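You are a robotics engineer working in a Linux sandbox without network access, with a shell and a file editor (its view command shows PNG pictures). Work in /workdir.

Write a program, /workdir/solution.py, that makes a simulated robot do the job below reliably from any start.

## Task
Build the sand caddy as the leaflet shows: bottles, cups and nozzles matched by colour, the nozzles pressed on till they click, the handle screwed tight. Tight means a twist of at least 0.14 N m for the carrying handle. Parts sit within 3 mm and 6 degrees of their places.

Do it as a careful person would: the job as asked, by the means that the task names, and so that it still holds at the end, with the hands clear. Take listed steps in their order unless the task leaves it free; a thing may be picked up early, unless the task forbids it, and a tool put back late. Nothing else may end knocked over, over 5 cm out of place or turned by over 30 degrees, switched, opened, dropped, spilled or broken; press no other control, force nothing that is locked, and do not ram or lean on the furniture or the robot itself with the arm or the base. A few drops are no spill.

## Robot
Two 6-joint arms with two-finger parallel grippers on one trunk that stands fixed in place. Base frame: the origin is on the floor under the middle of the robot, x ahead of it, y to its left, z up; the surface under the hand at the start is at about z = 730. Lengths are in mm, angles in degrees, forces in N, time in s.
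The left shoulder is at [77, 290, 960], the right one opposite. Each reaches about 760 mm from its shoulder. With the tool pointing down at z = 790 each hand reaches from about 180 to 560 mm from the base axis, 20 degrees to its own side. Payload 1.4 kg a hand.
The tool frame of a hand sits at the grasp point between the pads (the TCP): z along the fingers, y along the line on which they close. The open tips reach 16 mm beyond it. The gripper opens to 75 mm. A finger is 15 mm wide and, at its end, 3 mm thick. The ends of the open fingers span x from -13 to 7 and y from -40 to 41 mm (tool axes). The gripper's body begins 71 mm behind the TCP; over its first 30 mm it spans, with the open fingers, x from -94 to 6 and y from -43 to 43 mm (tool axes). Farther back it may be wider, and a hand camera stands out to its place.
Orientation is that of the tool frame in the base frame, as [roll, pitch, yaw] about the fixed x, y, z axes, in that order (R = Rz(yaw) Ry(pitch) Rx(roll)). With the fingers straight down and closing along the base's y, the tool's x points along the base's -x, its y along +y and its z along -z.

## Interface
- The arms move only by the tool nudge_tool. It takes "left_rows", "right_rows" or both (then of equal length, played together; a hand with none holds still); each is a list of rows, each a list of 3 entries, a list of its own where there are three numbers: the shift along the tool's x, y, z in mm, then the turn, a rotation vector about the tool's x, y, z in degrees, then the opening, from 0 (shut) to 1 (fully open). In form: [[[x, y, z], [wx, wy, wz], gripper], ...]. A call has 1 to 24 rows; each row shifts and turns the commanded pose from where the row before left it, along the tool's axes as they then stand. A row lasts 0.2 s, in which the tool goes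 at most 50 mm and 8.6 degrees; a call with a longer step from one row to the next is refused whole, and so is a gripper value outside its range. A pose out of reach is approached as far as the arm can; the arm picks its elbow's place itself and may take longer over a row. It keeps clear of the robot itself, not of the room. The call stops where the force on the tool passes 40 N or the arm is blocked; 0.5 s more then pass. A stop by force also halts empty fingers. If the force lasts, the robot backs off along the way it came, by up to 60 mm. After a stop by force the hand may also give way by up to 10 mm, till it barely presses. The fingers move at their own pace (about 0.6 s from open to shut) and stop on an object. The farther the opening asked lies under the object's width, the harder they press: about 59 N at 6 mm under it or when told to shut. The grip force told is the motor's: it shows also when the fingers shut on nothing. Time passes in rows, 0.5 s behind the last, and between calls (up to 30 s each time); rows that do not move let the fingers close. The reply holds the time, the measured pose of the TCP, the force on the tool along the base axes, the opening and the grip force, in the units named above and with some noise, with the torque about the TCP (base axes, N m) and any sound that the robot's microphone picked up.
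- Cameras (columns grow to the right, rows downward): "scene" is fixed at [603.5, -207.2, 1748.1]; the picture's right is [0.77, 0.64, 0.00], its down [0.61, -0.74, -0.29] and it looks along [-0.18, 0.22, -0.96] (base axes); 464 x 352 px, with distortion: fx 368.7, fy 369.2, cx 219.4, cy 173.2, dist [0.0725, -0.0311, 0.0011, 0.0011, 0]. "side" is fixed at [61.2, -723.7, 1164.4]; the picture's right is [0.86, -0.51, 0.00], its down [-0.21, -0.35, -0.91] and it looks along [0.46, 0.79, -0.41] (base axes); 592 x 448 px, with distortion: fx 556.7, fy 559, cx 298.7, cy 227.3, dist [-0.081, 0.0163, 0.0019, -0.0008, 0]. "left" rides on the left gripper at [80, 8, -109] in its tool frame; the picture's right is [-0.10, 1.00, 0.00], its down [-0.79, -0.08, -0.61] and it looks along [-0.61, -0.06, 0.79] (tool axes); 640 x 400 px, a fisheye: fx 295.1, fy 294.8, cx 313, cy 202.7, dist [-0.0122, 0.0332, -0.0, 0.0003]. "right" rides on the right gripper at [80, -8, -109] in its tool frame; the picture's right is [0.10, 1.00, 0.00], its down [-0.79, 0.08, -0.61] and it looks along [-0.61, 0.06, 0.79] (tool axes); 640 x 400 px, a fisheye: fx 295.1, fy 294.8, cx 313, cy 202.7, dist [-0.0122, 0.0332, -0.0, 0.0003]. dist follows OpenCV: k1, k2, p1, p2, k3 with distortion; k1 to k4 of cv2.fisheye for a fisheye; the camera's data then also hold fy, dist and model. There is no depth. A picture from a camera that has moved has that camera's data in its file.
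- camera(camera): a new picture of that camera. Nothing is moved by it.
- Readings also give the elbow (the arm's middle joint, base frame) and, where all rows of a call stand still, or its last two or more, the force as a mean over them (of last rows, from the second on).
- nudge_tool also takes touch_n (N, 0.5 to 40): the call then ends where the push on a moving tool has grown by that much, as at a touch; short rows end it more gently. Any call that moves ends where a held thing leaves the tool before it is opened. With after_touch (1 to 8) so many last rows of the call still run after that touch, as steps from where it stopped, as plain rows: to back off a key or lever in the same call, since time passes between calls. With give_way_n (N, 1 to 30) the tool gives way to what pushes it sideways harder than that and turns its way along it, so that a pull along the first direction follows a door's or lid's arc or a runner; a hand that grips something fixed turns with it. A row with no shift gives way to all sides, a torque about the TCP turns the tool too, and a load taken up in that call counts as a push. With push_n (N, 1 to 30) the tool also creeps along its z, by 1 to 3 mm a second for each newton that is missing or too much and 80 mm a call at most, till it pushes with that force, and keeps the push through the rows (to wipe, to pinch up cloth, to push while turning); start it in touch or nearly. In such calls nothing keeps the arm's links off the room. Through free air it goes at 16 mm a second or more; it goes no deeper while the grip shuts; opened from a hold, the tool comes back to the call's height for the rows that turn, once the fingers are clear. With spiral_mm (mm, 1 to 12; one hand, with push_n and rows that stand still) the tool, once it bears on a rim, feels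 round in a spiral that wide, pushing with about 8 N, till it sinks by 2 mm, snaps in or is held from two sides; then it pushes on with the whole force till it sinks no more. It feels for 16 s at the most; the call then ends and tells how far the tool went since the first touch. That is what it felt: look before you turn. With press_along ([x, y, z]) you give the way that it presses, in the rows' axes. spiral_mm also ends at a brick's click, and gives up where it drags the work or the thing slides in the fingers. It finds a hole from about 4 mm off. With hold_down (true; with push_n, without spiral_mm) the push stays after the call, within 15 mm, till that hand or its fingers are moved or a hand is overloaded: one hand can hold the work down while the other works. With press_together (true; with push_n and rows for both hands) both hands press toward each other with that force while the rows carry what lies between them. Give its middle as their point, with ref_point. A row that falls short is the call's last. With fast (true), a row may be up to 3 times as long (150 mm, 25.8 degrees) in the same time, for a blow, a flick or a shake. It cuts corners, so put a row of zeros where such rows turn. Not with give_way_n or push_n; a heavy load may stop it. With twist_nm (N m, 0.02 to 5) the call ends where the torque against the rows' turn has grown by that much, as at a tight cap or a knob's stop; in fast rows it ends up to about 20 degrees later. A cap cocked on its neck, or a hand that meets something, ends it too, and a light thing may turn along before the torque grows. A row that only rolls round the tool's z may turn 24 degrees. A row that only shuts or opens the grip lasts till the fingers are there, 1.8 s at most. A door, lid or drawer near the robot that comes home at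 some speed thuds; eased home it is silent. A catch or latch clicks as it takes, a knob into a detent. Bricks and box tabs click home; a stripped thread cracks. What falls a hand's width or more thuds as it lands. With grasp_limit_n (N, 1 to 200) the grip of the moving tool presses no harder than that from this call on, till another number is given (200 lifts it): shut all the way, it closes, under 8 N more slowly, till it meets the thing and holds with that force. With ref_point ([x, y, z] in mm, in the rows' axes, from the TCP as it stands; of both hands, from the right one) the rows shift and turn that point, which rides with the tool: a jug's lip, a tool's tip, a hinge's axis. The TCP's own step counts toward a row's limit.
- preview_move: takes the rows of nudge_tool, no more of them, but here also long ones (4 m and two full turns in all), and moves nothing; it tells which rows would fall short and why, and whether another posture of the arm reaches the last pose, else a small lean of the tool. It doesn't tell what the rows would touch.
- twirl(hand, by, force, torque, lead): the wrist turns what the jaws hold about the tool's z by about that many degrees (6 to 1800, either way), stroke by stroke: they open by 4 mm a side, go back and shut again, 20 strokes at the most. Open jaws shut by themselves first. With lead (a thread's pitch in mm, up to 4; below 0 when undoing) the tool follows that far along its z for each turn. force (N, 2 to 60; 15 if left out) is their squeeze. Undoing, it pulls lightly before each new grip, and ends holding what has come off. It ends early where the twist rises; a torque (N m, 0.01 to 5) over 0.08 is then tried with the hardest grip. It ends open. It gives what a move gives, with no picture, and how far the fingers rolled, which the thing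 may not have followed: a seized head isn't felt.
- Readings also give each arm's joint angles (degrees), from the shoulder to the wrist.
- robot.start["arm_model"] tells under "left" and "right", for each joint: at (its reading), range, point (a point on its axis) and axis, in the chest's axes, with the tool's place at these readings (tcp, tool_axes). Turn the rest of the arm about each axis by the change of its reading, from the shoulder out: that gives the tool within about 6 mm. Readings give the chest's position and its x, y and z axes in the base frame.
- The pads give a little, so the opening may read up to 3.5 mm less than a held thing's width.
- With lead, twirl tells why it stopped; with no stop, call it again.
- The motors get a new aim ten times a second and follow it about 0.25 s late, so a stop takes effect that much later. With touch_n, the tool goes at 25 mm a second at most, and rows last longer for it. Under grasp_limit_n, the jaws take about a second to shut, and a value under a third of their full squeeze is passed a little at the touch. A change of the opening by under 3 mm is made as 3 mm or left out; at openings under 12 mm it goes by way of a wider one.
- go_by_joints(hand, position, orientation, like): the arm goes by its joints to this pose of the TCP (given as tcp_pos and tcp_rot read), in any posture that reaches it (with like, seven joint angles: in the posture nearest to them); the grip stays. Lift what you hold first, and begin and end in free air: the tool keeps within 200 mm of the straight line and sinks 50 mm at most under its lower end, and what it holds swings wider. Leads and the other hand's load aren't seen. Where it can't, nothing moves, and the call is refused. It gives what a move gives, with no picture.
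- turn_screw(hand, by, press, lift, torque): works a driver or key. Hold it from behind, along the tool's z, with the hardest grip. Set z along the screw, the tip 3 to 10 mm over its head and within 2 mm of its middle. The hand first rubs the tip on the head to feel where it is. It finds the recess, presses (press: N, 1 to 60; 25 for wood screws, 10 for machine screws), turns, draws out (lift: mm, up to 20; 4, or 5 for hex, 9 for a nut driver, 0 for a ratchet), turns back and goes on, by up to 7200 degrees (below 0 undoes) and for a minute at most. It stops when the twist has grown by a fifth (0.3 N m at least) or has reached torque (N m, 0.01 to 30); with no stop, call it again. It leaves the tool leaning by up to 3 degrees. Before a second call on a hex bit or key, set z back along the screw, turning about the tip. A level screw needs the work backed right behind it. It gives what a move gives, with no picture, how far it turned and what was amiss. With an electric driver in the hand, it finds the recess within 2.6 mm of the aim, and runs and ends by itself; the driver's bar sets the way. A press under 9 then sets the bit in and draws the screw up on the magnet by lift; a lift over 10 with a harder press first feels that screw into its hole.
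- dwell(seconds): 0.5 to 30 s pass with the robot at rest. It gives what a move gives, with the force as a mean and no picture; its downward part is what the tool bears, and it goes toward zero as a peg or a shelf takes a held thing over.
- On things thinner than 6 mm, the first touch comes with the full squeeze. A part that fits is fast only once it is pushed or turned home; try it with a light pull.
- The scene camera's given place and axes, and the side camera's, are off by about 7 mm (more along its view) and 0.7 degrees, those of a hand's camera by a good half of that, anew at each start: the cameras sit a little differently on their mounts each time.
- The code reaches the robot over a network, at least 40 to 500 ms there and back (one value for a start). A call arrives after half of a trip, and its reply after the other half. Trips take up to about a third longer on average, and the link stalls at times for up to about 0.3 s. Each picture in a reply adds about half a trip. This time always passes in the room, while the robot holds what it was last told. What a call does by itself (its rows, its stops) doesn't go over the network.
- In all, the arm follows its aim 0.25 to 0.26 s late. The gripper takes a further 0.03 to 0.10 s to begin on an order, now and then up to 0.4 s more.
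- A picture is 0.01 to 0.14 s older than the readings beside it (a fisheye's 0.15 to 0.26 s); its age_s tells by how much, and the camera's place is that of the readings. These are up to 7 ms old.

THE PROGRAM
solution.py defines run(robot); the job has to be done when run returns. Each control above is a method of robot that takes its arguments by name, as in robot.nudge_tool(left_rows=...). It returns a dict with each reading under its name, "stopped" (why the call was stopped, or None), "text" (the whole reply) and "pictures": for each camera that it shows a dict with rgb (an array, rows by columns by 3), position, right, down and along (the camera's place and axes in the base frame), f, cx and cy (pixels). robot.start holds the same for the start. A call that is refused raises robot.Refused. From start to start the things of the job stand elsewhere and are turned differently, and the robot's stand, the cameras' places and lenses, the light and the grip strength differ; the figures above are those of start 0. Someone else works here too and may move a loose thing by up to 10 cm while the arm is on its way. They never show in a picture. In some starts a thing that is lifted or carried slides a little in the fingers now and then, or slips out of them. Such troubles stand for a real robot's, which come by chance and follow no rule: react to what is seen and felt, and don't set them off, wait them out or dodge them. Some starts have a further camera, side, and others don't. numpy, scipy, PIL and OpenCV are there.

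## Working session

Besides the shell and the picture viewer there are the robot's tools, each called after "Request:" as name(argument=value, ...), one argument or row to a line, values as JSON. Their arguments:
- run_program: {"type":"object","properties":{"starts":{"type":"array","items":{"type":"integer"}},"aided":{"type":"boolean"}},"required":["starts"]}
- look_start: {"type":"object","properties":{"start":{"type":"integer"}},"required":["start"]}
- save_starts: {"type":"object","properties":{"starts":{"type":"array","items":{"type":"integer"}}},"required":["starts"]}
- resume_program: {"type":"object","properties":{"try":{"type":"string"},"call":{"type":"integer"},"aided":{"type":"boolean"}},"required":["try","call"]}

Start 0 reads:
t: 0.0
left_tcp_pos: [311.4, 118.2, 951.4]
left_tcp_rot: [-179.2, 0.2, 179.7]
left_wrist_force: [-0.1, -0.2, -0.3]
left_torque: [0.0, 0.0, 0.02]
left_opening: 74.9
left_grasp_force: 0.0
left_joint angles: [31.3, 16.1, 0.0, 92.6, 70.7, 89.5, 31.1]
left_elbow: [140.0, 251.1, 1213.9]
right_tcp_pos: [340.3, -199.6, 981.0]
right_tcp_rot: [179.4, 0.1, -179.9]
right_wrist_force: [-0.3, 0.3, -1.0]
right_torque: [-0.01, 0.0, 0.0]
right_opening: 74.9
right_grasp_force: 0.1
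right_joint angles: [17.0, 14.5, 0.0, 87.9, 77.3, 89.5, 16.9]
right_elbow: [142.0, -275.1, 1216.1]
chest position: [0.1, -0.1, 959.8]
chest axes: [[1.0, -0.0004, 0.0], [0.0004, 1.0, 0.0], [0.0, 0.0, 1.0]]
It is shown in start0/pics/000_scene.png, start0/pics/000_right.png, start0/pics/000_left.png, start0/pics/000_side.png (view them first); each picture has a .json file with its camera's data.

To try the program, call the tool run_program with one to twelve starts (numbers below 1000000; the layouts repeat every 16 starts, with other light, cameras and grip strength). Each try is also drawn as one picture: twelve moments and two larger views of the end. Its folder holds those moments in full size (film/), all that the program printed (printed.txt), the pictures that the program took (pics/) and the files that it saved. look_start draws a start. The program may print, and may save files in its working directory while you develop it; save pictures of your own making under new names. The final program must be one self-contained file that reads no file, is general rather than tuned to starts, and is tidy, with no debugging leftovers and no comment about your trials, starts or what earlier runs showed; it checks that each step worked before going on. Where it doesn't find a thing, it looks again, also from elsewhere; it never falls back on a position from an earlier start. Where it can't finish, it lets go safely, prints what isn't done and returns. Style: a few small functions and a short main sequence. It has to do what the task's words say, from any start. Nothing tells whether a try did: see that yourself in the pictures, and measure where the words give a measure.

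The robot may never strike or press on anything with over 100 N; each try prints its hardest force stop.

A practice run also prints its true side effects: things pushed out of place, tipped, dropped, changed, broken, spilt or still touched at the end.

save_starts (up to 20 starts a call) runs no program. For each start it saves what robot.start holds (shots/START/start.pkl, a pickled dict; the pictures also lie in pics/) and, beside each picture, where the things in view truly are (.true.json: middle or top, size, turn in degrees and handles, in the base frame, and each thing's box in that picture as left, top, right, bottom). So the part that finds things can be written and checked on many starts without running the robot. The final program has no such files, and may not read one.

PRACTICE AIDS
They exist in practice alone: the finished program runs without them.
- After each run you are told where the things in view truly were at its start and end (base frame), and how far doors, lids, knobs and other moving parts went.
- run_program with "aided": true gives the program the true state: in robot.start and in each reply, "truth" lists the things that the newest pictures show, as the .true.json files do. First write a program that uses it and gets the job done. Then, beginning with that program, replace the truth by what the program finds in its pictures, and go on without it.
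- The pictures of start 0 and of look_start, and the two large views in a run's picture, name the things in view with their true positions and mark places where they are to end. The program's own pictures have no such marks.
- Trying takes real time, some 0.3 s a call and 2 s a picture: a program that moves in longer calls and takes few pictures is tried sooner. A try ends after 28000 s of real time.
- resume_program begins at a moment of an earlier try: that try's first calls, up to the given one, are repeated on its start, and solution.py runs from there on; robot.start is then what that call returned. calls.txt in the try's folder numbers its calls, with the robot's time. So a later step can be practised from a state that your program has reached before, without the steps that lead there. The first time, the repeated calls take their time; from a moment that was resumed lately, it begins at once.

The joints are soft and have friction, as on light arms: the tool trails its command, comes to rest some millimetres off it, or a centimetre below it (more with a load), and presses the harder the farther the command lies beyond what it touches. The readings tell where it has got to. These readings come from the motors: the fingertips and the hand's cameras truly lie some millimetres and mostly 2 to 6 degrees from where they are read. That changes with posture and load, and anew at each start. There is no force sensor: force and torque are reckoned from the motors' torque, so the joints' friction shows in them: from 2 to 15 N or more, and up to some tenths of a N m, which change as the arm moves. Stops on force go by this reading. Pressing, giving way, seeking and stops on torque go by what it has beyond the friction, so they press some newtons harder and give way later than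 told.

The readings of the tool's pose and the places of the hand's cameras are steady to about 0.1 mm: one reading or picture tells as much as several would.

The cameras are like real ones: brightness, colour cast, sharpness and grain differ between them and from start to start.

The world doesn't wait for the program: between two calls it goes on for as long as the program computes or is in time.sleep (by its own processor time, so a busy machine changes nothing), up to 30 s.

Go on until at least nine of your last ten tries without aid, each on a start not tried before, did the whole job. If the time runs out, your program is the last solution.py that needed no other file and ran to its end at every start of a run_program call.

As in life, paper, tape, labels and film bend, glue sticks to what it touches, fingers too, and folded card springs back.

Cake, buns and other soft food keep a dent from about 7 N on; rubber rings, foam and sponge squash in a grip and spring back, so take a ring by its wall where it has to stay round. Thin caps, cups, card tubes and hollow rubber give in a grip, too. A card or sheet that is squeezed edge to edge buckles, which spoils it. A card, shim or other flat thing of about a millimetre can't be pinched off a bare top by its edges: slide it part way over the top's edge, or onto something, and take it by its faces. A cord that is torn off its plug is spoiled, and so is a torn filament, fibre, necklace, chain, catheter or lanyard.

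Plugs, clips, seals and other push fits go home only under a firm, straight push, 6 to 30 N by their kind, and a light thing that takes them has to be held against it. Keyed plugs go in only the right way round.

```bash
cd /workdir; ls -laR . | head -60; cat start0/pics/*.json; nproc; free -g; python3 -c "import cv2, scipy, numpy, sys; print(cv2.__version__, scipy.__version__, numpy.__version__, sys.version)"; pip list 2>/dev/null
```

```text
.:
total 16
drwxr-xr-x  4 agent agent 4096 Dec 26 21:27 .
drwxr-xr-x 22 root  root  4096 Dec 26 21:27 ..
drwxr-xr-x  2 agent agent 4096 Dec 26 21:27 pics
drwxr-xr-x  3 agent agent 4096 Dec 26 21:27 start0

./pics:
total 8
drwxr-xr-x 2 agent agent 4096 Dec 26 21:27 .
drwxr-xr-x 4 agent agent 4096 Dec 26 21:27 ..

./start0:
total 12
drwxr-xr-x 3 agent agent 4096 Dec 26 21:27 .
drwxr-xr-x 4 agent agent 4096 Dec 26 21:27 ..
drwxr-xr-x 2 agent agent 4096 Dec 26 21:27 pics

./start0/pics:
total 1392
drwxr-xr-x 2 agent agent   4096 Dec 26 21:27 .
drwxr-xr-x 3 agent agent   4096 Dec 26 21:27 ..
-rw-r--r-- 1 agent agent    271 Jan  1  1970 000_left.json
-rw-r--r-- 1 agent agent 365039 Jan  1  1970 000_left.png
-rw-r--r-- 1 agent agent    270 Jan  1  1970 000_right.json
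-rw-r--r-- 1 agent agent 334735 Jan  1  1970 000_right.png
-rw-r--r-- 1 agent agent    273 Jan  1  1970 000_scene.json
-rw-r--r-- 1 agent agent 258317 Jan  1  1970 000_scene.png
-rw-r--r-- 1 agent agent    274 Jan  1  1970 000_side.json
-rw-r--r-- 1 agent agent 430792 Jan  1  1970 000_side.png
{"position": [230.7, 128.0, 1060.0], "right": [0.1027, 0.9946, -0.0122], "down": [0.7831, -0.0733, 0.6176], "along": [0.6134, -0.073, -0.7864], "f": 295.1, "cx": 313.0, "cy": 202.7, "fy": 294.8, "dist": [-0.0122, 0.0332, -0.0, 0.0003], "model": "fisheye", "age_s": 0.229}{"position": [260.4, -208.6, 1090.0], "right": [-0.0986, 0.9951, 0.0104], "down": [0.784, 0.0712, 0.6166], "along": [0.6128, 0.0689, -0.7872], "f": 295.1, "cx": 313.0, "cy": 202.7, "fy": 294.8, "dist": [-0.0122, 0.0332, -0.0, 0.0003], "model": "fisheye", "age_s": 0.198}{"position": [603.5, -207.2, 1748.1], "right": [0.7698, 0.6383, 0.0], "down": [0.6111, -0.737, -0.2889], "along": [-0.1844, 0.2224, -0.9574], "f": 368.7, "cx": 219.4, "cy": 173.2, "fy": 369.2, "dist": [0.0725, -0.0311, 0.0011, 0.0011, 0], "model": "radial", "age_s": 0.027}{"position": [61.2, -723.7, 1164.4], "right": [0.8621, -0.5068, 0.0], "down": [-0.2058, -0.3501, -0.9138], "along": [0.4632, 0.7878, -0.4061], "f": 556.7, "cx": 298.7, "cy": 227.3, "fy": 559.0, "dist": [-0.081, 0.0163, 0.0019, -0.0008, 0], "model": "radial", "age_s": 0.039}2
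               total        used        free      shared  buff/cache   available
Mem:               3           0           3           0           0           3
Swap:              0           0           0
4.12.0 1.16.1 2.3.5 3.13.15 (main, Aug  5 2026, 12:25:43) [GCC 15.3.0]
```

View /workdir/start0/pics/000_scene.png

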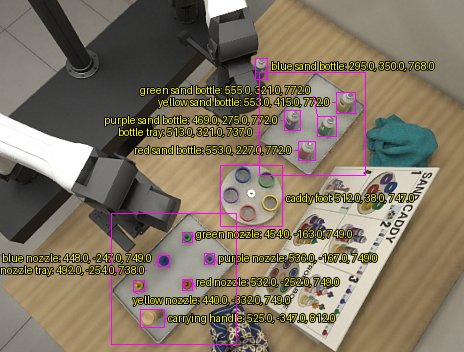

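View /workdir/start0/pics/000_right.png

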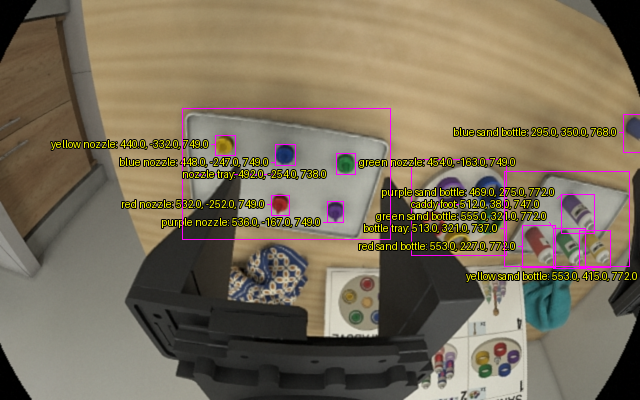

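View /workdir/start0/pics/000_left.png

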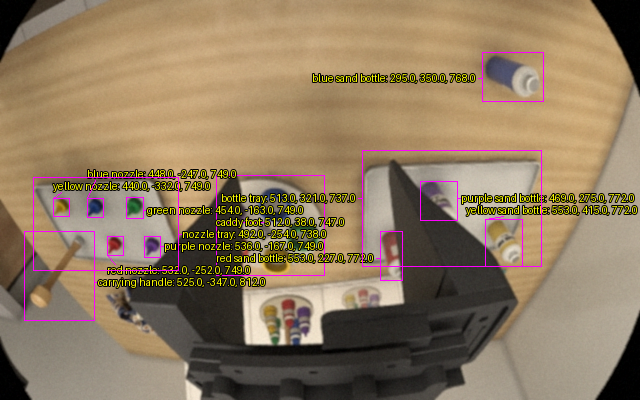

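View /workdir/start0/pics/000_side.png

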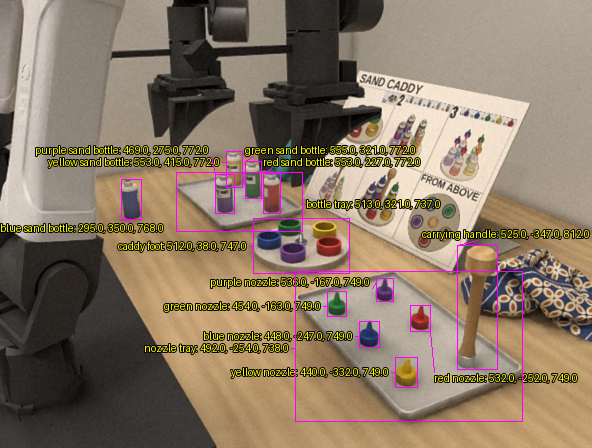

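Request:
save_starts(
  starts=[0,1,2,3,4,5,6,7,8,9,10,11,12,13,14,15],
)

```text
shots/0: start.pkl, pics/000_scene.true.json, pics/000_right.true.json, pics/000_left.true.json, pics/000_side.true.json
shots/1: start.pkl, pics/000_scene.true.json, pics/000_right.true.json, pics/000_left.true.json, pics/000_side.true.json
shots/2: start.pkl, pics/000_scene.true.json, pics/000_right.true.json, pics/000_left.true.json, pics/000_side.true.json
shots/3: start.pkl, pics/000_scene.true.json, pics/000_right.true.json, pics/000_left.true.json, pics/000_side.true.json
shots/4: start.pkl, pics/000_scene.true.json, pics/000_right.true.json, pics/000_left.true.json, pics/000_side.true.json
shots/5: start.pkl, pics/000_scene.true.json, pics/000_right.true.json, pics/000_left.true.json, pics/000_side.true.json
shots/6: start.pkl, pics/000_scene.true.json, pics/000_right.true.json, pics/000_left.true.json, pics/000_side.true.json
shots/7: start.pkl, pics/000_scene.true.json, pics/000_right.true.json, pics/000_left.true.json, pics/000_side.true.json
shots/8: start.pkl, pics/000_scene.true.json, pics/000_right.true.json, pics/000_left.true.json, pics/000_side.true.json
shots/9: start.pkl, pics/000_scene.true.json, pics/000_right.true.json, pics/000_left.true.json, pics/000_side.true.json
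shots/10: start.pkl, pics/000_scene.true.json, pics/000_right.true.json, pics/000_left.true.json, pics/000_side.true.json
shots/11: start.pkl, pics/000_scene.true.json, pics/000_right.true.json, pics/000_left.true.json, pics/000_side.true.json
shots/12: start.pkl, pics/000_scene.true.json, pics/000_right.true.json, pics/000_left.true.json, pics/000_side.true.json
shots/13: start.pkl, pics/000_scene.true.json, pics/000_right.true.json, pics/000_left.true.json, pics/000_side.true.json
shots/14: start.pkl, pics/000_scene.true.json, pics/000_right.true.json, pics/000_left.true.json, pics/000_side.true.json
shots/15: start.pkl, pics/000_scene.true.json, pics/000_right.true.json, pics/000_left.true.json, pics/000_side.true.json
```

```bash
cd /workdir; ls -R shots | head -40; cat shots/0/pics/*scene*.true.json
```

```text
shots:
0
1
10
11
12
13
14
15
2
3
4
5
6
7
8
9

shots/0:
pics
start.pkl

shots/0/pics:
000_left.json
000_left.png
000_left.true.json
000_right.json
000_right.png
000_right.true.json
000_scene.json
000_scene.png
000_scene.true.json
000_side.json
000_side.png
000_side.true.json

shots/1:
pics
start.pkl

{"time_s": 0.0, "things": [{"name": "caddy foot", "centre": [512.0, 38.0, 747.0], "size": [170.0, 170.0, 34.0], "yaw": 28.0, "tilt": 0, "foot_top_z": [730.0, 764.0], "box": [220, 165, 282, 226]}, {"name": "red sand bottle", "centre": [553.0, 227.0, 772.0], "size": [34.0, 34.0, 77.0], "yaw": -140.0, "tilt": 0, "foot_top_z": [734.0, 811.0], "box": [298, 141, 315, 160]}, {"name": "yellow sand bottle", "centre": [553.0, 415.0, 772.0], "size": [34.0, 34.0, 77.0], "yaw": -65.0, "tilt": 0, "foot_top_z": [734.0, 811.0], "box": [336, 92, 355, 113]}, {"name": "green sand bottle", "centre": [555.0, 321.0, 772.0], "size": [34.0, 34.0, 77.0], "yaw": -90.0, "tilt": 0, "foot_top_z":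 [734.0, 811.0], "box": [317, 116, 336, 136]}, {"name": "blue sand bottle", "centre": [295.0, 350.0, 768.0], "size": [34.0, 34.0, 77.0], "yaw": 129.0, "tilt": 0, "foot_top_z": [730.0, 807.0], "box": [255, 58, 267, 79]}, {"name": "purple sand bottle", "centre": [469.0, 275.0, 772.0], "size": [34.0, 34.0, 77.0], "yaw": -65.0, "tilt": 0, "foot_top_z": [734.0, 811.0], "box": [284, 110, 300, 130]}, {"name": "red nozzle", "centre": [532.0, -252.0, 749.0], "size": [25.0, 25.0, 31.0], "yaw": -94.0, "tilt": 0, "foot_top_z": [734.0, 765.0], "box": [182, 279, 192, 290]}, {"name": "yellow nozzle", "centre": [440.0, -332.0, 749.0], "size": [25.0, 25.0, 31.0], "yaw": -94.0, "tilt": 0, "foot_top_z": [734.0, 765.0], "box": [133, 280, 144, 291]}, {"name": "green nozzle", "centre": [454.0, -163.0, 749.0], "size": [25.0, 25.0, 31.0], "yaw": -94.0, "tilt": 0, "foot_top_z": [734.0, 765.0], "box": [182, 232, 192, 242]}, {"name": "blue nozzle", "centre": [448.0, -247.0, 749.0], "size": [25.0, 25.0, 31.0], "yaw": -94.0, "tilt": 0, "foot_top_z": [734.0, 765.0], "box": [158, 255, 169, 266]}, {"name": "purple nozzle", "centre": [536.0, -167.0, 749.0], "size": [25.0, 25.0, 31.0], "yaw": -94.0, "tilt": 0, "foot_top_z": [734.0, 765.0], "box": [204, 253, 214, 264]}, {"name": "carrying handle", "centre": [525.0, -347.0, 812.0], "size": [34.0, 34.0, 157.0], "yaw": -94.0, "tilt": 0, "foot_top_z": [734.0, 891.0], "box": [140, 309, 164, 327]}, {"name": "nozzle tray", "centre": [492.0, -254.0, 738.0], "size": [280.0, 180.0, 16.0], "yaw": -94.0, "tilt": 0, "foot_top_z": [730.0, 746.0], "box": [111, 213, 236, 344]}, {"name": "bottle tray", "centre": [513.0, 321.0, 737.0], "size": [280.0, 180.0, 14.0], "yaw": -90.0, "tilt": 0, "foot_top_z": [730.0, 744.0], "box": [259, 72, 365, 175]}]}
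```

```bash
cd /workdir; cat > dump.py <<'E'
import pickle, json, glob, numpy as np
for s in range(16):
    d=pickle.load(open(f'shots/{s}/start.pkl','rb'))
    th={}
    for f in glob.glob(f'shots/{s}/pics/*.true.json'):
        for t in json.load(open(f))['things']: th[t['name']]=t
    print('==',s, list(d['pictures']), d['left_tcp_pos'], d['right_tcp_pos'], d['chest position'])
    for n,t in sorted(th.items()): print('  ',n,t['centre'],t['size'],t['yaw'],t['tilt'],t['foot_top_z'], {k:v for k,v in t.items() if k not in ('name','centre','size','yaw','tilt','foot_top_z','box')})
d=pickle.load(open(f'shots/0/start.pkl','rb'))
for k,v in d.items():
    if k!='pictures': print(k,':',v)
print({k:(v if k!='rgb' else v.shape) for k,v in d['pictures']['left'].items()})
E
python3 dump.py
```

```text
== 0 ['scene', 'right', 'left', 'side'] [311.4, 118.2, 951.4] [340.3, -199.6, 981.0] [0.1, -0.1, 959.8]
   blue nozzle [448.0, -247.0, 749.0] [25.0, 25.0, 31.0] -94.0 0 [734.0, 765.0] {}
   blue sand bottle [295.0, 350.0, 768.0] [34.0, 34.0, 77.0] 129.0 0 [730.0, 807.0] {}
   bottle tray [513.0, 321.0, 737.0] [280.0, 180.0, 14.0] -90.0 0 [730.0, 744.0] {}
   caddy foot [512.0, 38.0, 747.0] [170.0, 170.0, 34.0] 28.0 0 [730.0, 764.0] {}
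   carrying handle [525.0, -347.0, 812.0] [34.0, 34.0, 157.0] -94.0 0 [734.0, 891.0] {}
   green nozzle [454.0, -163.0, 749.0] [25.0, 25.0, 31.0] -94.0 0 [734.0, 765.0] {}
   green sand bottle [555.0, 321.0, 772.0] [34.0, 34.0, 77.0] -90.0 0 [734.0, 811.0] {}
   nozzle tray [492.0, -254.0, 738.0] [280.0, 180.0, 16.0] -94.0 0 [730.0, 746.0] {}
   purple nozzle [536.0, -167.0, 749.0] [25.0, 25.0, 31.0] -94.0 0 [734.0, 765.0] {}
   purple sand bottle [469.0, 275.0, 772.0] [34.0, 34.0, 77.0] -65.0 0 [734.0, 811.0] {}
   red nozzle [532.0, -252.0, 749.0] [25.0, 25.0, 31.0] -94.0 0 [734.0, 765.0] {}
   red sand bottle [553.0, 227.0, 772.0] [34.0, 34.0, 77.0] -140.0 0 [734.0, 811.0] {}
   yellow nozzle [440.0, -332.0, 749.0] [25.0, 25.0, 31.0] -94.0 0 [734.0, 765.0] {}
   yellow sand bottle [553.0, 415.0, 772.0] [34.0, 34.0, 77.0] -65.0 0 [734.0, 811.0] {}
== 1 ['scene', 'right', 'left', 'side'] [287.6, 425.6, 949.7] [339.7, -268.2, 999.4] [0.0, -0.1, 960.0]
   blue nozzle [469.0, -315.0, 749.0] [25.0, 25.0, 31.0] -90.0 0 [734.0, 765.0] {}
   blue sand bottle [453.0, 319.0, 772.0] [34.0, 34.0, 77.0] 74.0 0 [734.0, 811.0] {}
   bottle tray [516.0, 258.0, 737.0] [280.0, 180.0, 14.0] -87.0 0 [730.0, 744.0] {}
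   caddy foot [526.0, -56.0, 747.0] [170.0, 170.0, 34.0] 85.0 0 [730.0, 764.0] {}
   carrying handle [553.0, -409.0, 812.0] [34.0, 34.0, 157.0] -90.0 0 [734.0, 891.0] {}
   green nozzle [468.0, -231.0, 749.0] [25.0, 25.0, 31.0] -90.0 0 [734.0, 765.0] {}
   green sand bottle [558.0, 261.0, 772.0] [34.0, 34.0, 77.0] -87.0 0 [734.0, 811.0] {}
   nozzle tray [513.0, -319.0, 738.0] [280.0, 180.0, 16.0] -90.0 0 [730.0, 746.0] {}
   purple nozzle [551.0, -229.0, 749.0] [25.0, 25.0, 31.0] -90.0 0 [734.0, 765.0] {}
   purple sand bottle [475.0, 210.0, 772.0] [34.0, 34.0, 77.0] -62.0 0 [734.0, 811.0] {}
   red nozzle [553.0, -314.0, 749.0] [25.0, 25.0, 31.0] -90.0 0 [734.0, 765.0] {}
   red sand bottle [562.0, 167.0, 772.0] [34.0, 34.0, 77.0] -137.0 0 [734.0, 811.0] {}
   yellow nozzle [467.0, -401.0, 749.0] [25.0, 25.0, 31.0] -90.0 0 [734.0, 765.0] {}
   yellow sand bottle [551.0, 354.0, 772.0] [34.0, 34.0, 77.0] -62.0 0 [734.0, 811.0] {}
== 2 ['scene', 'right', 'left', 'side'] [320.6, 229.3, 975.0] [317.2, -107.8, 972.5] [0.0, -0.1, 960.0]Traceback (most recent call last):
  File "/workdir/dump.py", line 8, in <module>
    for n,t in sorted(th.items()): print('  ',n,t['centre'],t['size'],t['yaw'],t['tilt'],t['foot_top_z'], {k:v for k,v in t.items() if k not in ('name','centre','size','yaw','tilt','foot_top_z','box')})
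                                                            ~^^^^^^^^
KeyError: 'size'
```

```bash
cd /workdir; python3 -c "
from PIL import Image
for cam in ['scene','side']:
  ims=[Image.open(f'shots/{s}/pics/000_{cam}.png') for s in range(16)]
  print([i.size for i in ims])
  w,h=464,352
  M=Image.new('RGB',(w*4,h*4))
  for i,im in enumerate(ims): M.paste(im.resize((w,h)),((i%4)*w,(i//4)*h))
  M.save(f'pics/m_{cam}.png')
im=Image.open('shots/0/pics/000_side.png').crop((290,60,540,280)).resize((1250,1100),Image.LANCZOS); im.save('pics/leaf.png')
"
```

```text
[(464, 352), (464, 352), (464, 352), (464, 352), (464, 352), (464, 352), (464, 352), (464, 352), (464, 352), (464, 352), (464, 352), (464, 352), (464, 352), (464, 352), (464, 352), (464, 352)]
[(592, 448), (592, 448), (592, 448), (592, 448), (592, 448), (592, 448), (592, 448), (592, 448), (592, 448), (592, 448), (592, 448), (592, 448), (592, 448), (592, 448), (592, 448), (592, 448)]
```

```bash
cd /workdir; cat > dump.py <<'E'
import pickle, json, glob, numpy as np
for s in range(2,16):
    d=pickle.load(open(f'shots/{s}/start.pkl','rb'))
    th={}
    for f in glob.glob(f'shots/{s}/pics/*.true.json'):
        for t in json.load(open(f))['things']:
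            if t['name'] not in th or 'size' in t: th[t['name']]=t
    print('==',s, d['left_tcp_pos'], d['right_tcp_pos'], d['chest position'])
    for n,t in sorted(th.items()): print('  ',n,[round(x) for x in t.get('centre',[])],t.get('yaw'), {k:v for k,v in t.items() if k not in ('name','centre','size','yaw','tilt','foot_top_z','box')} or '', end=';')
    print()
d=pickle.load(open(f'shots/0/start.pkl','rb'))
for k,v in d.items():
    if k!='pictures': print(k,':',v)
print({k:(v if k!='rgb' else v.shape) for k,v in d['pictures']['left'].items()})
E
python3 dump.py
```

```text
== 2 [320.6, 229.3, 975.0] [317.2, -107.8, 972.5] [0.0, -0.1, 960.0]
   batik mat [681, -192, 754] None {'corners': [[657.0, -303.0, 731.0], [762.0, -259.0, 737.0], [670.0, -99.0, 735.0], [572.0, -164.0, 747.0]], 'top_z': 807.0, 'own_corners': [[761.0, -151.0, 731.0], [679.0, -290.0, 733.0], [738.0, -240.0, 754.0], [622.0, -124.0, 731.0]], 'lies_open': 0.22};   blue nozzle [417, -143, 749] -91.0 ;   blue sand bottle [438, 436, 772] -85.0 ;   bottle tray [457, 416, 737] -89.0 ;   caddy foot [474, 110, 747] -103.0 ;   caddy leaflet [711, 130, 863] -91.0 ;   carrying handle [500, -238, 812] -91.0 ;   green nozzle [417, -59, 749] -91.0 ;   green sand bottle [499, 416, 772] -89.0 ;   nozzle tray [461, -148, 738] -91.0 ;   purple nozzle [500, -58, 749] -91.0 ;   purple sand bottle [414, 369, 772] -64.0 ;   red nozzle [501, -143, 749] -91.0 ;   red sand bottle [499, 322, 772] -139.0 ;   yellow nozzle [414, -229, 749] -91.0 ;   yellow sand bottle [495, 510, 772] -64.0 ;
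== 3 [308.1, 116.8, 950.3] [261.3, -468.2, 979.1] [0.1, 0.1, 960.0]
   blue nozzle [460, -226, 749] -92.0 ;   blue sand bottle [333, 336, 768] 150.0 ;   bottle tray [516, 329, 737] -89.0 ;   caddy foot [491, 37, 747] -93.0 ;   carrying handle [541, -322, 812] -92.0 ;   green nozzle [461, -142, 749] -92.0 ;   green sand bottle [558, 329, 772] -89.0 ;   nozzle tray [504, -231, 738] -92.0 ;   purple nozzle [544, -142, 749] -92.0 ;   purple sand bottle [472, 282, 772] -64.0 ;   red nozzle [544, -227, 749] -92.0 ;   red sand bottle [557, 235, 772] -139.0 ;   yellow nozzle [455, -312, 749] -92.0 ;   yellow sand bottle [554, 423, 772] -64.0 ;
== 4 [305.9, 133.4, 1015.8] [279.7, -439.8, 974.3] [0.2, -0.1, 960.3]
   blue nozzle [470, -172, 749] -91.0 ;   blue sand bottle [449, 445, 772] 112.0 ;   bottle tray [506, 406, 737] -92.0 ;   caddy foot [492, 107, 747] -105.0 ;   carrying handle [553, -268, 812] -91.0 ;   green nozzle [471, -88, 749] -91.0 ;   green sand bottle [548, 405, 772] -92.0 ;   nozzle tray [514, -177, 738] -91.0 ;   purple nozzle [554, -88, 749] -91.0 ;   purple sand bottle [460, 362, 772] -67.0 ;   red nozzle [554, -173, 749] -91.0 ;   red sand bottle [542, 311, 772] -142.0 ;   yellow nozzle [467, -258, 749] -91.0 ;   yellow sand bottle [550, 499, 772] -67.0 ;
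== 5 [325.3, 72.5, 951.8] [314.4, -237.9, 1022.3] [-0.1, -0.1, 960.0]
   blue nozzle [421, -321, 749] -93.0 ;   blue sand bottle [339, 346, 768] 129.0 ;   bottle tray [466, 261, 737] -89.0 ;   caddy foot [443, -34, 747] -80.0 ;   caddy leaflet [682, -4, 863] -88.0 ;   carrying handle [500, -420, 812] -93.0 ;   green nozzle [425, -237, 749] -93.0 ;   green sand bottle [508, 261, 772] -89.0 ;   nozzle tray [465, -328, 738] -93.0 ;   purple nozzle [508, -240, 749] -93.0 ;   purple sand bottle [423, 214, 772] -64.0 ;   red nozzle [505, -325, 749] -93.0 ;   red sand bottle [507, 167, 772] -139.0 ;   yellow nozzle [414, -407, 749] -93.0 ;   yellow sand bottle [505, 355, 772] -64.0 ;
== 6 [312.4, 107.9, 971.0] [350.1, -181.3, 949.6] [0.1, -0.1, 959.9]
   batik mat [681, -292, 754] None {'corners': [[657.0, -403.0, 731.0], [762.0, -359.0, 737.0], [670.0, -199.0, 735.0], [572.0, -264.0, 747.0]], 'top_z': 807.0, 'own_corners': [[761.0, -251.0, 731.0], [679.0, -390.0, 733.0], [738.0, -340.0, 754.0], [622.0, -224.0, 731.0]], 'lies_open': 0.22};   blue nozzle [400, -236, 749] -97.0 ;   blue sand bottle [311, 332, 768] -59.0 ;   bottle tray [463, 321, 737] -90.0 ;   caddy foot [461, 25, 747] -76.0 ;   caddy leaflet [727, 51, 863] -95.0 ;   carrying handle [471, -340, 812] -97.0 ;   green nozzle [409, -152, 749] -97.0 ;   green sand bottle [505, 321, 772] -90.0 ;   nozzle tray [443, -245, 738] -97.0 ;   purple nozzle [492, -161, 749] -97.0 ;   purple sand bottle [419, 275, 772] -65.0 ;   red nozzle [483, -246, 749] -97.0 ;   red sand bottle [503, 227, 772] -140.0 ;   yellow nozzle [387, -321, 749] -97.0 ;   yellow sand bottle [503, 415, 772] -65.0 ;
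== 7 [271.4, 40.7, 951.1] [204.6, -514.7, 997.6] [-0.0, -0.2, 960.0]
   blue nozzle [403, -367, 749] -94.0 ;   blue sand bottle [278, 258, 768] 77.0 ;   bottle tray [463, 221, 737] -90.0 ;   caddy foot [453, -96, 747] 148.0 ;   caddy leaflet [690, -44, 863] -91.0 ;   carrying handle [480, -467, 812] -94.0 ;   green nozzle [408, -284, 749] -94.0 ;   green sand bottle [505, 221, 772] -90.0 ;   nozzle tray [446, -375, 738] -94.0 ;   purple nozzle [490, -288, 749] -94.0 ;   purple sand bottle [419, 175, 772] -65.0 ;   red nozzle [486, -372, 749] -94.0 ;   red sand bottle [503, 127, 772] -140.0 ;   yellow nozzle [394, -453, 749] -94.0 ;   yellow sand bottle [503, 315, 772] -65.0 ;
== 8 [303.5, 144.3, 1013.7] [288.6, -166.9, 1009.1] [0.2, -0.0, 959.9]
   blue nozzle [403, -251, 749] -89.0 ;   blue sand bottle [431, 394, 772] -137.0 ;   bottle tray [452, 322, 737] -94.0 ;   caddy foot [464, 32, 747] 7.0 ;   caddy leaflet [696, 30, 863] -91.0 ;   carrying handle [490, -343, 812] -89.0 ;   green nozzle [400, -167, 749] -89.0 ;   green sand bottle [494, 319, 772] -94.0 ;   nozzle tray [447, -254, 738] -89.0 ;   purple nozzle [483, -163, 749] -89.0 ;   purple sand bottle [404, 280, 772] -69.0 ;   red nozzle [487, -248, 749] -89.0 ;   red sand bottle [484, 225, 772] -144.0 ;   yellow nozzle [403, -337, 749] -89.0 ;   yellow sand bottle [499, 413, 772] -69.0 ;
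== 9 [324.9, 82.0, 951.0] [309.7, -243.2, 987.5] [0.2, 0.1, 959.7]
   blue nozzle [407, -299, 749] -94.0 ;   blue sand bottle [398, 316, 772] 71.0 ;   bottle tray [465, 258, 737] -94.0 ;   caddy foot [448, -19, 747] -60.0 ;   caddy leaflet [720, -25, 863] -91.0 ;   carrying handle [484, -398, 812] -94.0 ;   green nozzle [411, -215, 749] -94.0 ;   green sand bottle [507, 256, 772] -94.0 ;   nozzle tray [450, -306, 738] -94.0 ;   purple nozzle [494, -219, 749] -94.0 ;   purple sand bottle [418, 215, 772] -69.0 ;   red nozzle [490, -303, 749] -94.0 ;   red sand bottle [499, 162, 772] -144.0 ;   yellow nozzle [399, -385, 749] -94.0 ;   yellow sand bottle [511, 350, 772] -69.0 ;
== 10 [308.2, 131.2, 951.0] [361.9, -155.3, 950.8] [0.2, -0.0, 960.0]
   batik mat [681, -292, 754] None {'corners': [[657.0, -403.0, 731.0], [762.0, -359.0, 737.0], [670.0, -199.0, 735.0], [572.0, -264.0, 747.0]], 'top_z': 807.0, 'own_corners': [[761.0, -251.0, 731.0], [679.0, -390.0, 733.0], [738.0, -340.0, 754.0], [622.0, -224.0, 731.0]], 'lies_open': 0.22};   blue nozzle [416, -272, 749] -94.0 ;   blue sand bottle [223, 341, 768] 93.0 ;   bottle tray [463, 311, 737] -91.0 ;   caddy foot [482, 63, 747] -88.0 ;   caddy leaflet [730, 31, 863] -91.0 ;   carrying handle [494, -371, 812] -94.0 ;   green nozzle [420, -188, 749] -94.0 ;   green sand bottle [505, 310, 772] -91.0 ;   nozzle tray [460, -279, 738] -94.0 ;   purple nozzle [503, -192, 749] -94.0 ;   purple sand bottle [418, 266, 772] -66.0 ;   red nozzle [500, -277, 749] -94.0 ;   red sand bottle [502, 217, 772] -141.0 ;   yellow nozzle [408, -358, 749] -94.0 ;   yellow sand bottle [505, 404, 772] -66.0 ;
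== 11 [253.8, 471.3, 1012.2] [272.0, -454.1, 987.9] [-0.2, 0.0, 960.1]
   blue nozzle [470, -202, 749] -87.0 ;   blue sand bottle [353, 439, 768] 173.0 ;   bottle tray [501, 361, 737] -86.0 ;   caddy foot [492, 79, 747] 44.0 ;   carrying handle [559, -292, 812] -87.0 ;   green nozzle [464, -118, 749] -87.0 ;   green sand bottle [543, 364, 772] -86.0 ;   nozzle tray [514, -204, 738] -87.0 ;   purple nozzle [547, -112, 749] -87.0 ;   purple sand bottle [461, 312, 772] -61.0 ;   red nozzle [554, -197, 749] -87.0 ;   red sand bottle [548, 270, 772] -136.0 ;   yellow nozzle [473, -288, 749] -87.0 ;   yellow sand bottle [535, 458, 772] -61.0 ;
== 12 [318.6, 95.4, 951.9] [338.6, -203.2, 950.4] [-0.2, 0.0, 960.1]
   batik mat [681, -292, 754] None {'corners': [[657.0, -403.0, 731.0], [762.0, -359.0, 737.0], [670.0, -199.0, 735.0], [572.0, -264.0, 747.0]], 'top_z': 807.0, 'own_corners': [[761.0, -251.0, 731.0], [679.0, -390.0, 733.0], [738.0, -340.0, 754.0], [622.0, -224.0, 731.0]], 'lies_open': 0.22};   blue nozzle [411, -275, 749] -92.0 ;   blue sand bottle [418, 366, 772] -143.0 ;   bottle tray [465, 329, 737] -91.0 ;   caddy foot [465, 28, 747] -9.0 ;   caddy leaflet [680, 50, 863] -89.0 ;   carrying handle [492, -372, 812] -92.0 ;   green nozzle [413, -191, 749] -92.0 ;   green sand bottle [507, 328, 772] -91.0 ;   nozzle tray [455, -281, 738] -92.0 ;   purple nozzle [496, -192, 749] -92.0 ;   purple sand bottle [420, 283, 772] -66.0 ;   red nozzle [495, -277, 749] -92.0 ;   red sand bottle [503, 234, 772] -141.0 ;   yellow nozzle [406, -361, 749] -92.0 ;   yellow sand bottle [507, 422, 772] -66.0 ;
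== 13 [273.4, 19.1, 952.0] [287.6, -267.8, 1030.2] [0.1, 0.1, 960.2]
   blue nozzle [403, -369, 749] -88.0 ;   blue sand bottle [352, 256, 768] 27.0 ;   bottle tray [461, 210, 737] -90.0 ;   caddy foot [446, -69, 747] 55.0 ;   carrying handle [490, -461, 812] -88.0 ;   green nozzle [399, -286, 749] -88.0 ;   green sand bottle [503, 210, 772] -90.0 ;   nozzle tray [447, -372, 738] -88.0 ;   purple nozzle [482, -281, 749] -88.0 ;   purple sand bottle [417, 164, 772] -65.0 ;   red nozzle [487, -366, 749] -88.0 ;   red sand bottle [501, 116, 772] -140.0 ;   yellow nozzle [404, -455, 749] -88.0 ;   yellow sand bottle [500, 304, 772] -65.0 ;
== 14 [269.4, 40.0, 951.7] [350.5, -230.5, 950.4] [-0.0, -0.1, 959.8]
   batik mat [680, -342, 754] None {'corners': [[657.0, -453.0, 731.0], [762.0, -409.0, 737.0], [670.0, -249.0, 735.0], [572.0, -314.0, 747.0]], 'top_z': 807.0, 'own_corners': [[761.0, -301.0, 731.0], [679.0, -440.0, 733.0], [738.0, -390.0, 754.0], [622.0, -274.0, 731.0]], 'lies_open': 0.22};   blue nozzle [405, -324, 749] -88.0 ;   blue sand bottle [227, 301, 768] -118.0 ;   bottle tray [464, 252, 737] -90.0 ;   caddy foot [449, -41, 747] 151.0 ;   caddy leaflet [695, -20, 863] -88.0 ;   carrying handle [492, -415, 812] -88.0 ;   green nozzle [401, -240, 749] -88.0 ;   green sand bottle [506, 251, 772] -90.0 ;   nozzle tray [449, -327, 738] -88.0 ;   purple nozzle [483, -235, 749] -88.0 ;   purple sand bottle [420, 206, 772] -65.0 ;   red nozzle [489, -320, 749] -88.0 ;   red sand bottle [503, 157, 772] -140.0 ;   yellow nozzle [406, -410, 749] -88.0 ;   yellow sand bottle [505, 345, 772] -65.0 ;
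== 15 [315.0, 106.1, 950.5] [309.6, -124.1, 950.5] [0.1, -0.1, 960.1]
   blue nozzle [399, -247, 749] -98.0 ;   blue sand bottle [285, 365, 768] 141.0 ;   bottle tray [463, 321, 737] -90.0 ;   caddy foot [458, 30, 747] -95.0 ;   caddy leaflet [731, 48, 863] -100.0 ;   carrying handle [469, -352, 812] -98.0 ;   green nozzle [410, -164, 749] -98.0 ;   green sand bottle [505, 321, 772] -90.0 ;   nozzle tray [442, -257, 738] -98.0 ;   purple nozzle [492, -173, 749] -98.0 ;   purple sand bottle [419, 275, 772] -65.0 ;   red nozzle [483, -258, 749] -98.0 ;   red sand bottle [503, 227, 772] -140.0 ;   yellow nozzle [385, -332, 749] -98.0 ;   yellow sand bottle [503, 415, 772] -65.0 ;
stopped : None
text : t: 0.0
left_tcp_pos: [311.4, 118.2, 951.4]
left_tcp_rot: [-179.2, 0.2, 179.7]
left_wrist_force: [-0.1, -0.2, -0.3]
left_torque: [0.0, 0.0, 0.02]
left_opening: 74.9
left_grasp_force: 0.0
left_joint angles: [31.3, 16.1, 0.0, 92.6, 70.7, 89.5, 31.1]
left_elbow: [140.0, 251.1, 1213.9]
right_tcp_pos: [340.3, -199.6, 981.0]
right_tcp_rot: [179.4, 0.1, -179.9]
right_wrist_force: [-0.3, 0.3, -1.0]
right_torque: [-0.01, 0.0, 0.0]
right_opening: 74.9
right_grasp_force: 0.1
right_joint angles: [17.0, 14.5, 0.0, 87.9, 77.3, 89.5, 16.9]
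right_elbow: [142.0, -275.1, 1216.1]
chest position: [0.1, -0.1, 959.8]
chest axes: [[1.0, -0.0004, 0.0], [0.0004, 1.0, 0.0], [0.0, 0.0, 1.0]]
t : 0.0
left_tcp_pos : [311.4, 118.2, 951.4]
left_tcp_rot : [-179.2, 0.2, 179.7]
left_wrist_force : [-0.1, -0.2, -0.3]
left_torque : [0.0, 0.0, 0.02]
left_opening : 74.9
left_grasp_force : 0.0
left_joint angles : [31.3, 16.1, 0.0, 92.6, 70.7, 89.5, 31.1]
left_elbow : [140.0, 251.1, 1213.9]
right_tcp_pos : [340.3, -199.6, 981.0]
right_tcp_rot : [179.4, 0.1, -179.9]
right_wrist_force : [-0.3, 0.3, -1.0]
right_torque : [-0.01, 0.0, 0.0]
right_opening : 74.9
right_grasp_force : 0.1
right_joint angles : [17.0, 14.5, 0.0, 87.9, 77.3, 89.5, 16.9]
right_elbow : [142.0, -275.1, 1216.1]
chest position : [0.1, -0.1, 959.8]
chest axes : [[1.0, -0.0004, 0.0], [0.0004, 1.0, 0.0], [0.0, 0.0, 1.0]]
arm_model : {'left': {'at': [31.34, 16.1, 0.0, 92.6, 70.73, 89.45, 31.06], 'range': [[-148.0, 173.0], [-88.0, 118.0], [0.0, 0.0], [2.0, 175.0], [-88.0, 88.0], [2.0, 178.0], [-118.0, 118.0]], 'point': [[60.0, 300.0, -40.9], [77.1, 289.6, 0.0], [77.1, 289.6, 0.0], [139.6, 251.5, 253.6], [354.2, 120.8, 231.9], [388.6, 99.9, 158.3], [355.0, 119.9, 122.6]], 'axis': [[0.0, 0.0, -1.0], [0.5202, 0.8541, 0.0], [0.0, 0.0, 0.0], [0.5202, 0.8541, 0.0], [0.5202, 0.8541, 0.0], [0.854, -0.5202, 0.0099], [-0.0035, 0.0133, 0.9999]], 'slides': [False, False, False, False, False, False, False], 'tcp': [311.5, 118.4, -8.5], 'tool_axes': [[-1.0, 0.005, -0.0036], [0.005, 0.9999, -0.0133], [0.0035, -0.0133, -0.9999]]}, 'right': {'at': [16.99, 14.48, 0.0, 87.95, 77.27, 89.49, 16.91], 'range': [[-148.0, 173.0], [-88.0, 118.0], [0.0, 0.0], [2.0, 175.0], [-88.0, 88.0], [2.0, 178.0], [-118.0, 118.0]], 'point': [[60.0, -300.0, -40.9], [79.1, -294.1, 0.0], [79.1, -294.1, 0.0], [142.3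, -274.8, 255.6], [383.4, -201.2, 261.5], [421.6, -189.5, 187.7], [383.9, -200.7, 152.2]], 'axis': [[0.0, 0.0, 1.0], [-0.2922, 0.9564, 0.0], [0.0, 0.0, 0.0], [-0.2922, 0.9564, 0.0], [-0.2922, 0.9564, 0.0], [-0.9563, -0.2922, -0.0053], [0.0025, 0.0101, -0.9999]], 'slides': [False, False, False, False, False, False, False], 'tcp': [340.2, -199.4, 21.1], 'tool_axes': [[-1.0, -0.0014, -0.0025], [-0.0014, 0.9999, 0.0101], [0.0025, 0.0101, -0.9999]]}}
{'position': array([ 230.7,  128. , 1060. ]), 'right': array([ 0.1027,  0.9946, -0.0122]), 'down': array([ 0.7831, -0.0733,  0.6176]), 'along': array([ 0.6134, -0.073 , -0.7864]), 'f': 295.1, 'cx': 313.0, 'cy': 202.7, 'fy': 294.8, 'dist': array([-0.0122,  0.0332, -0.    ,  0.0003]), 'model': 'fisheye', 'age_s': 0.229, 'rgb': (400, 640, 3)}
```

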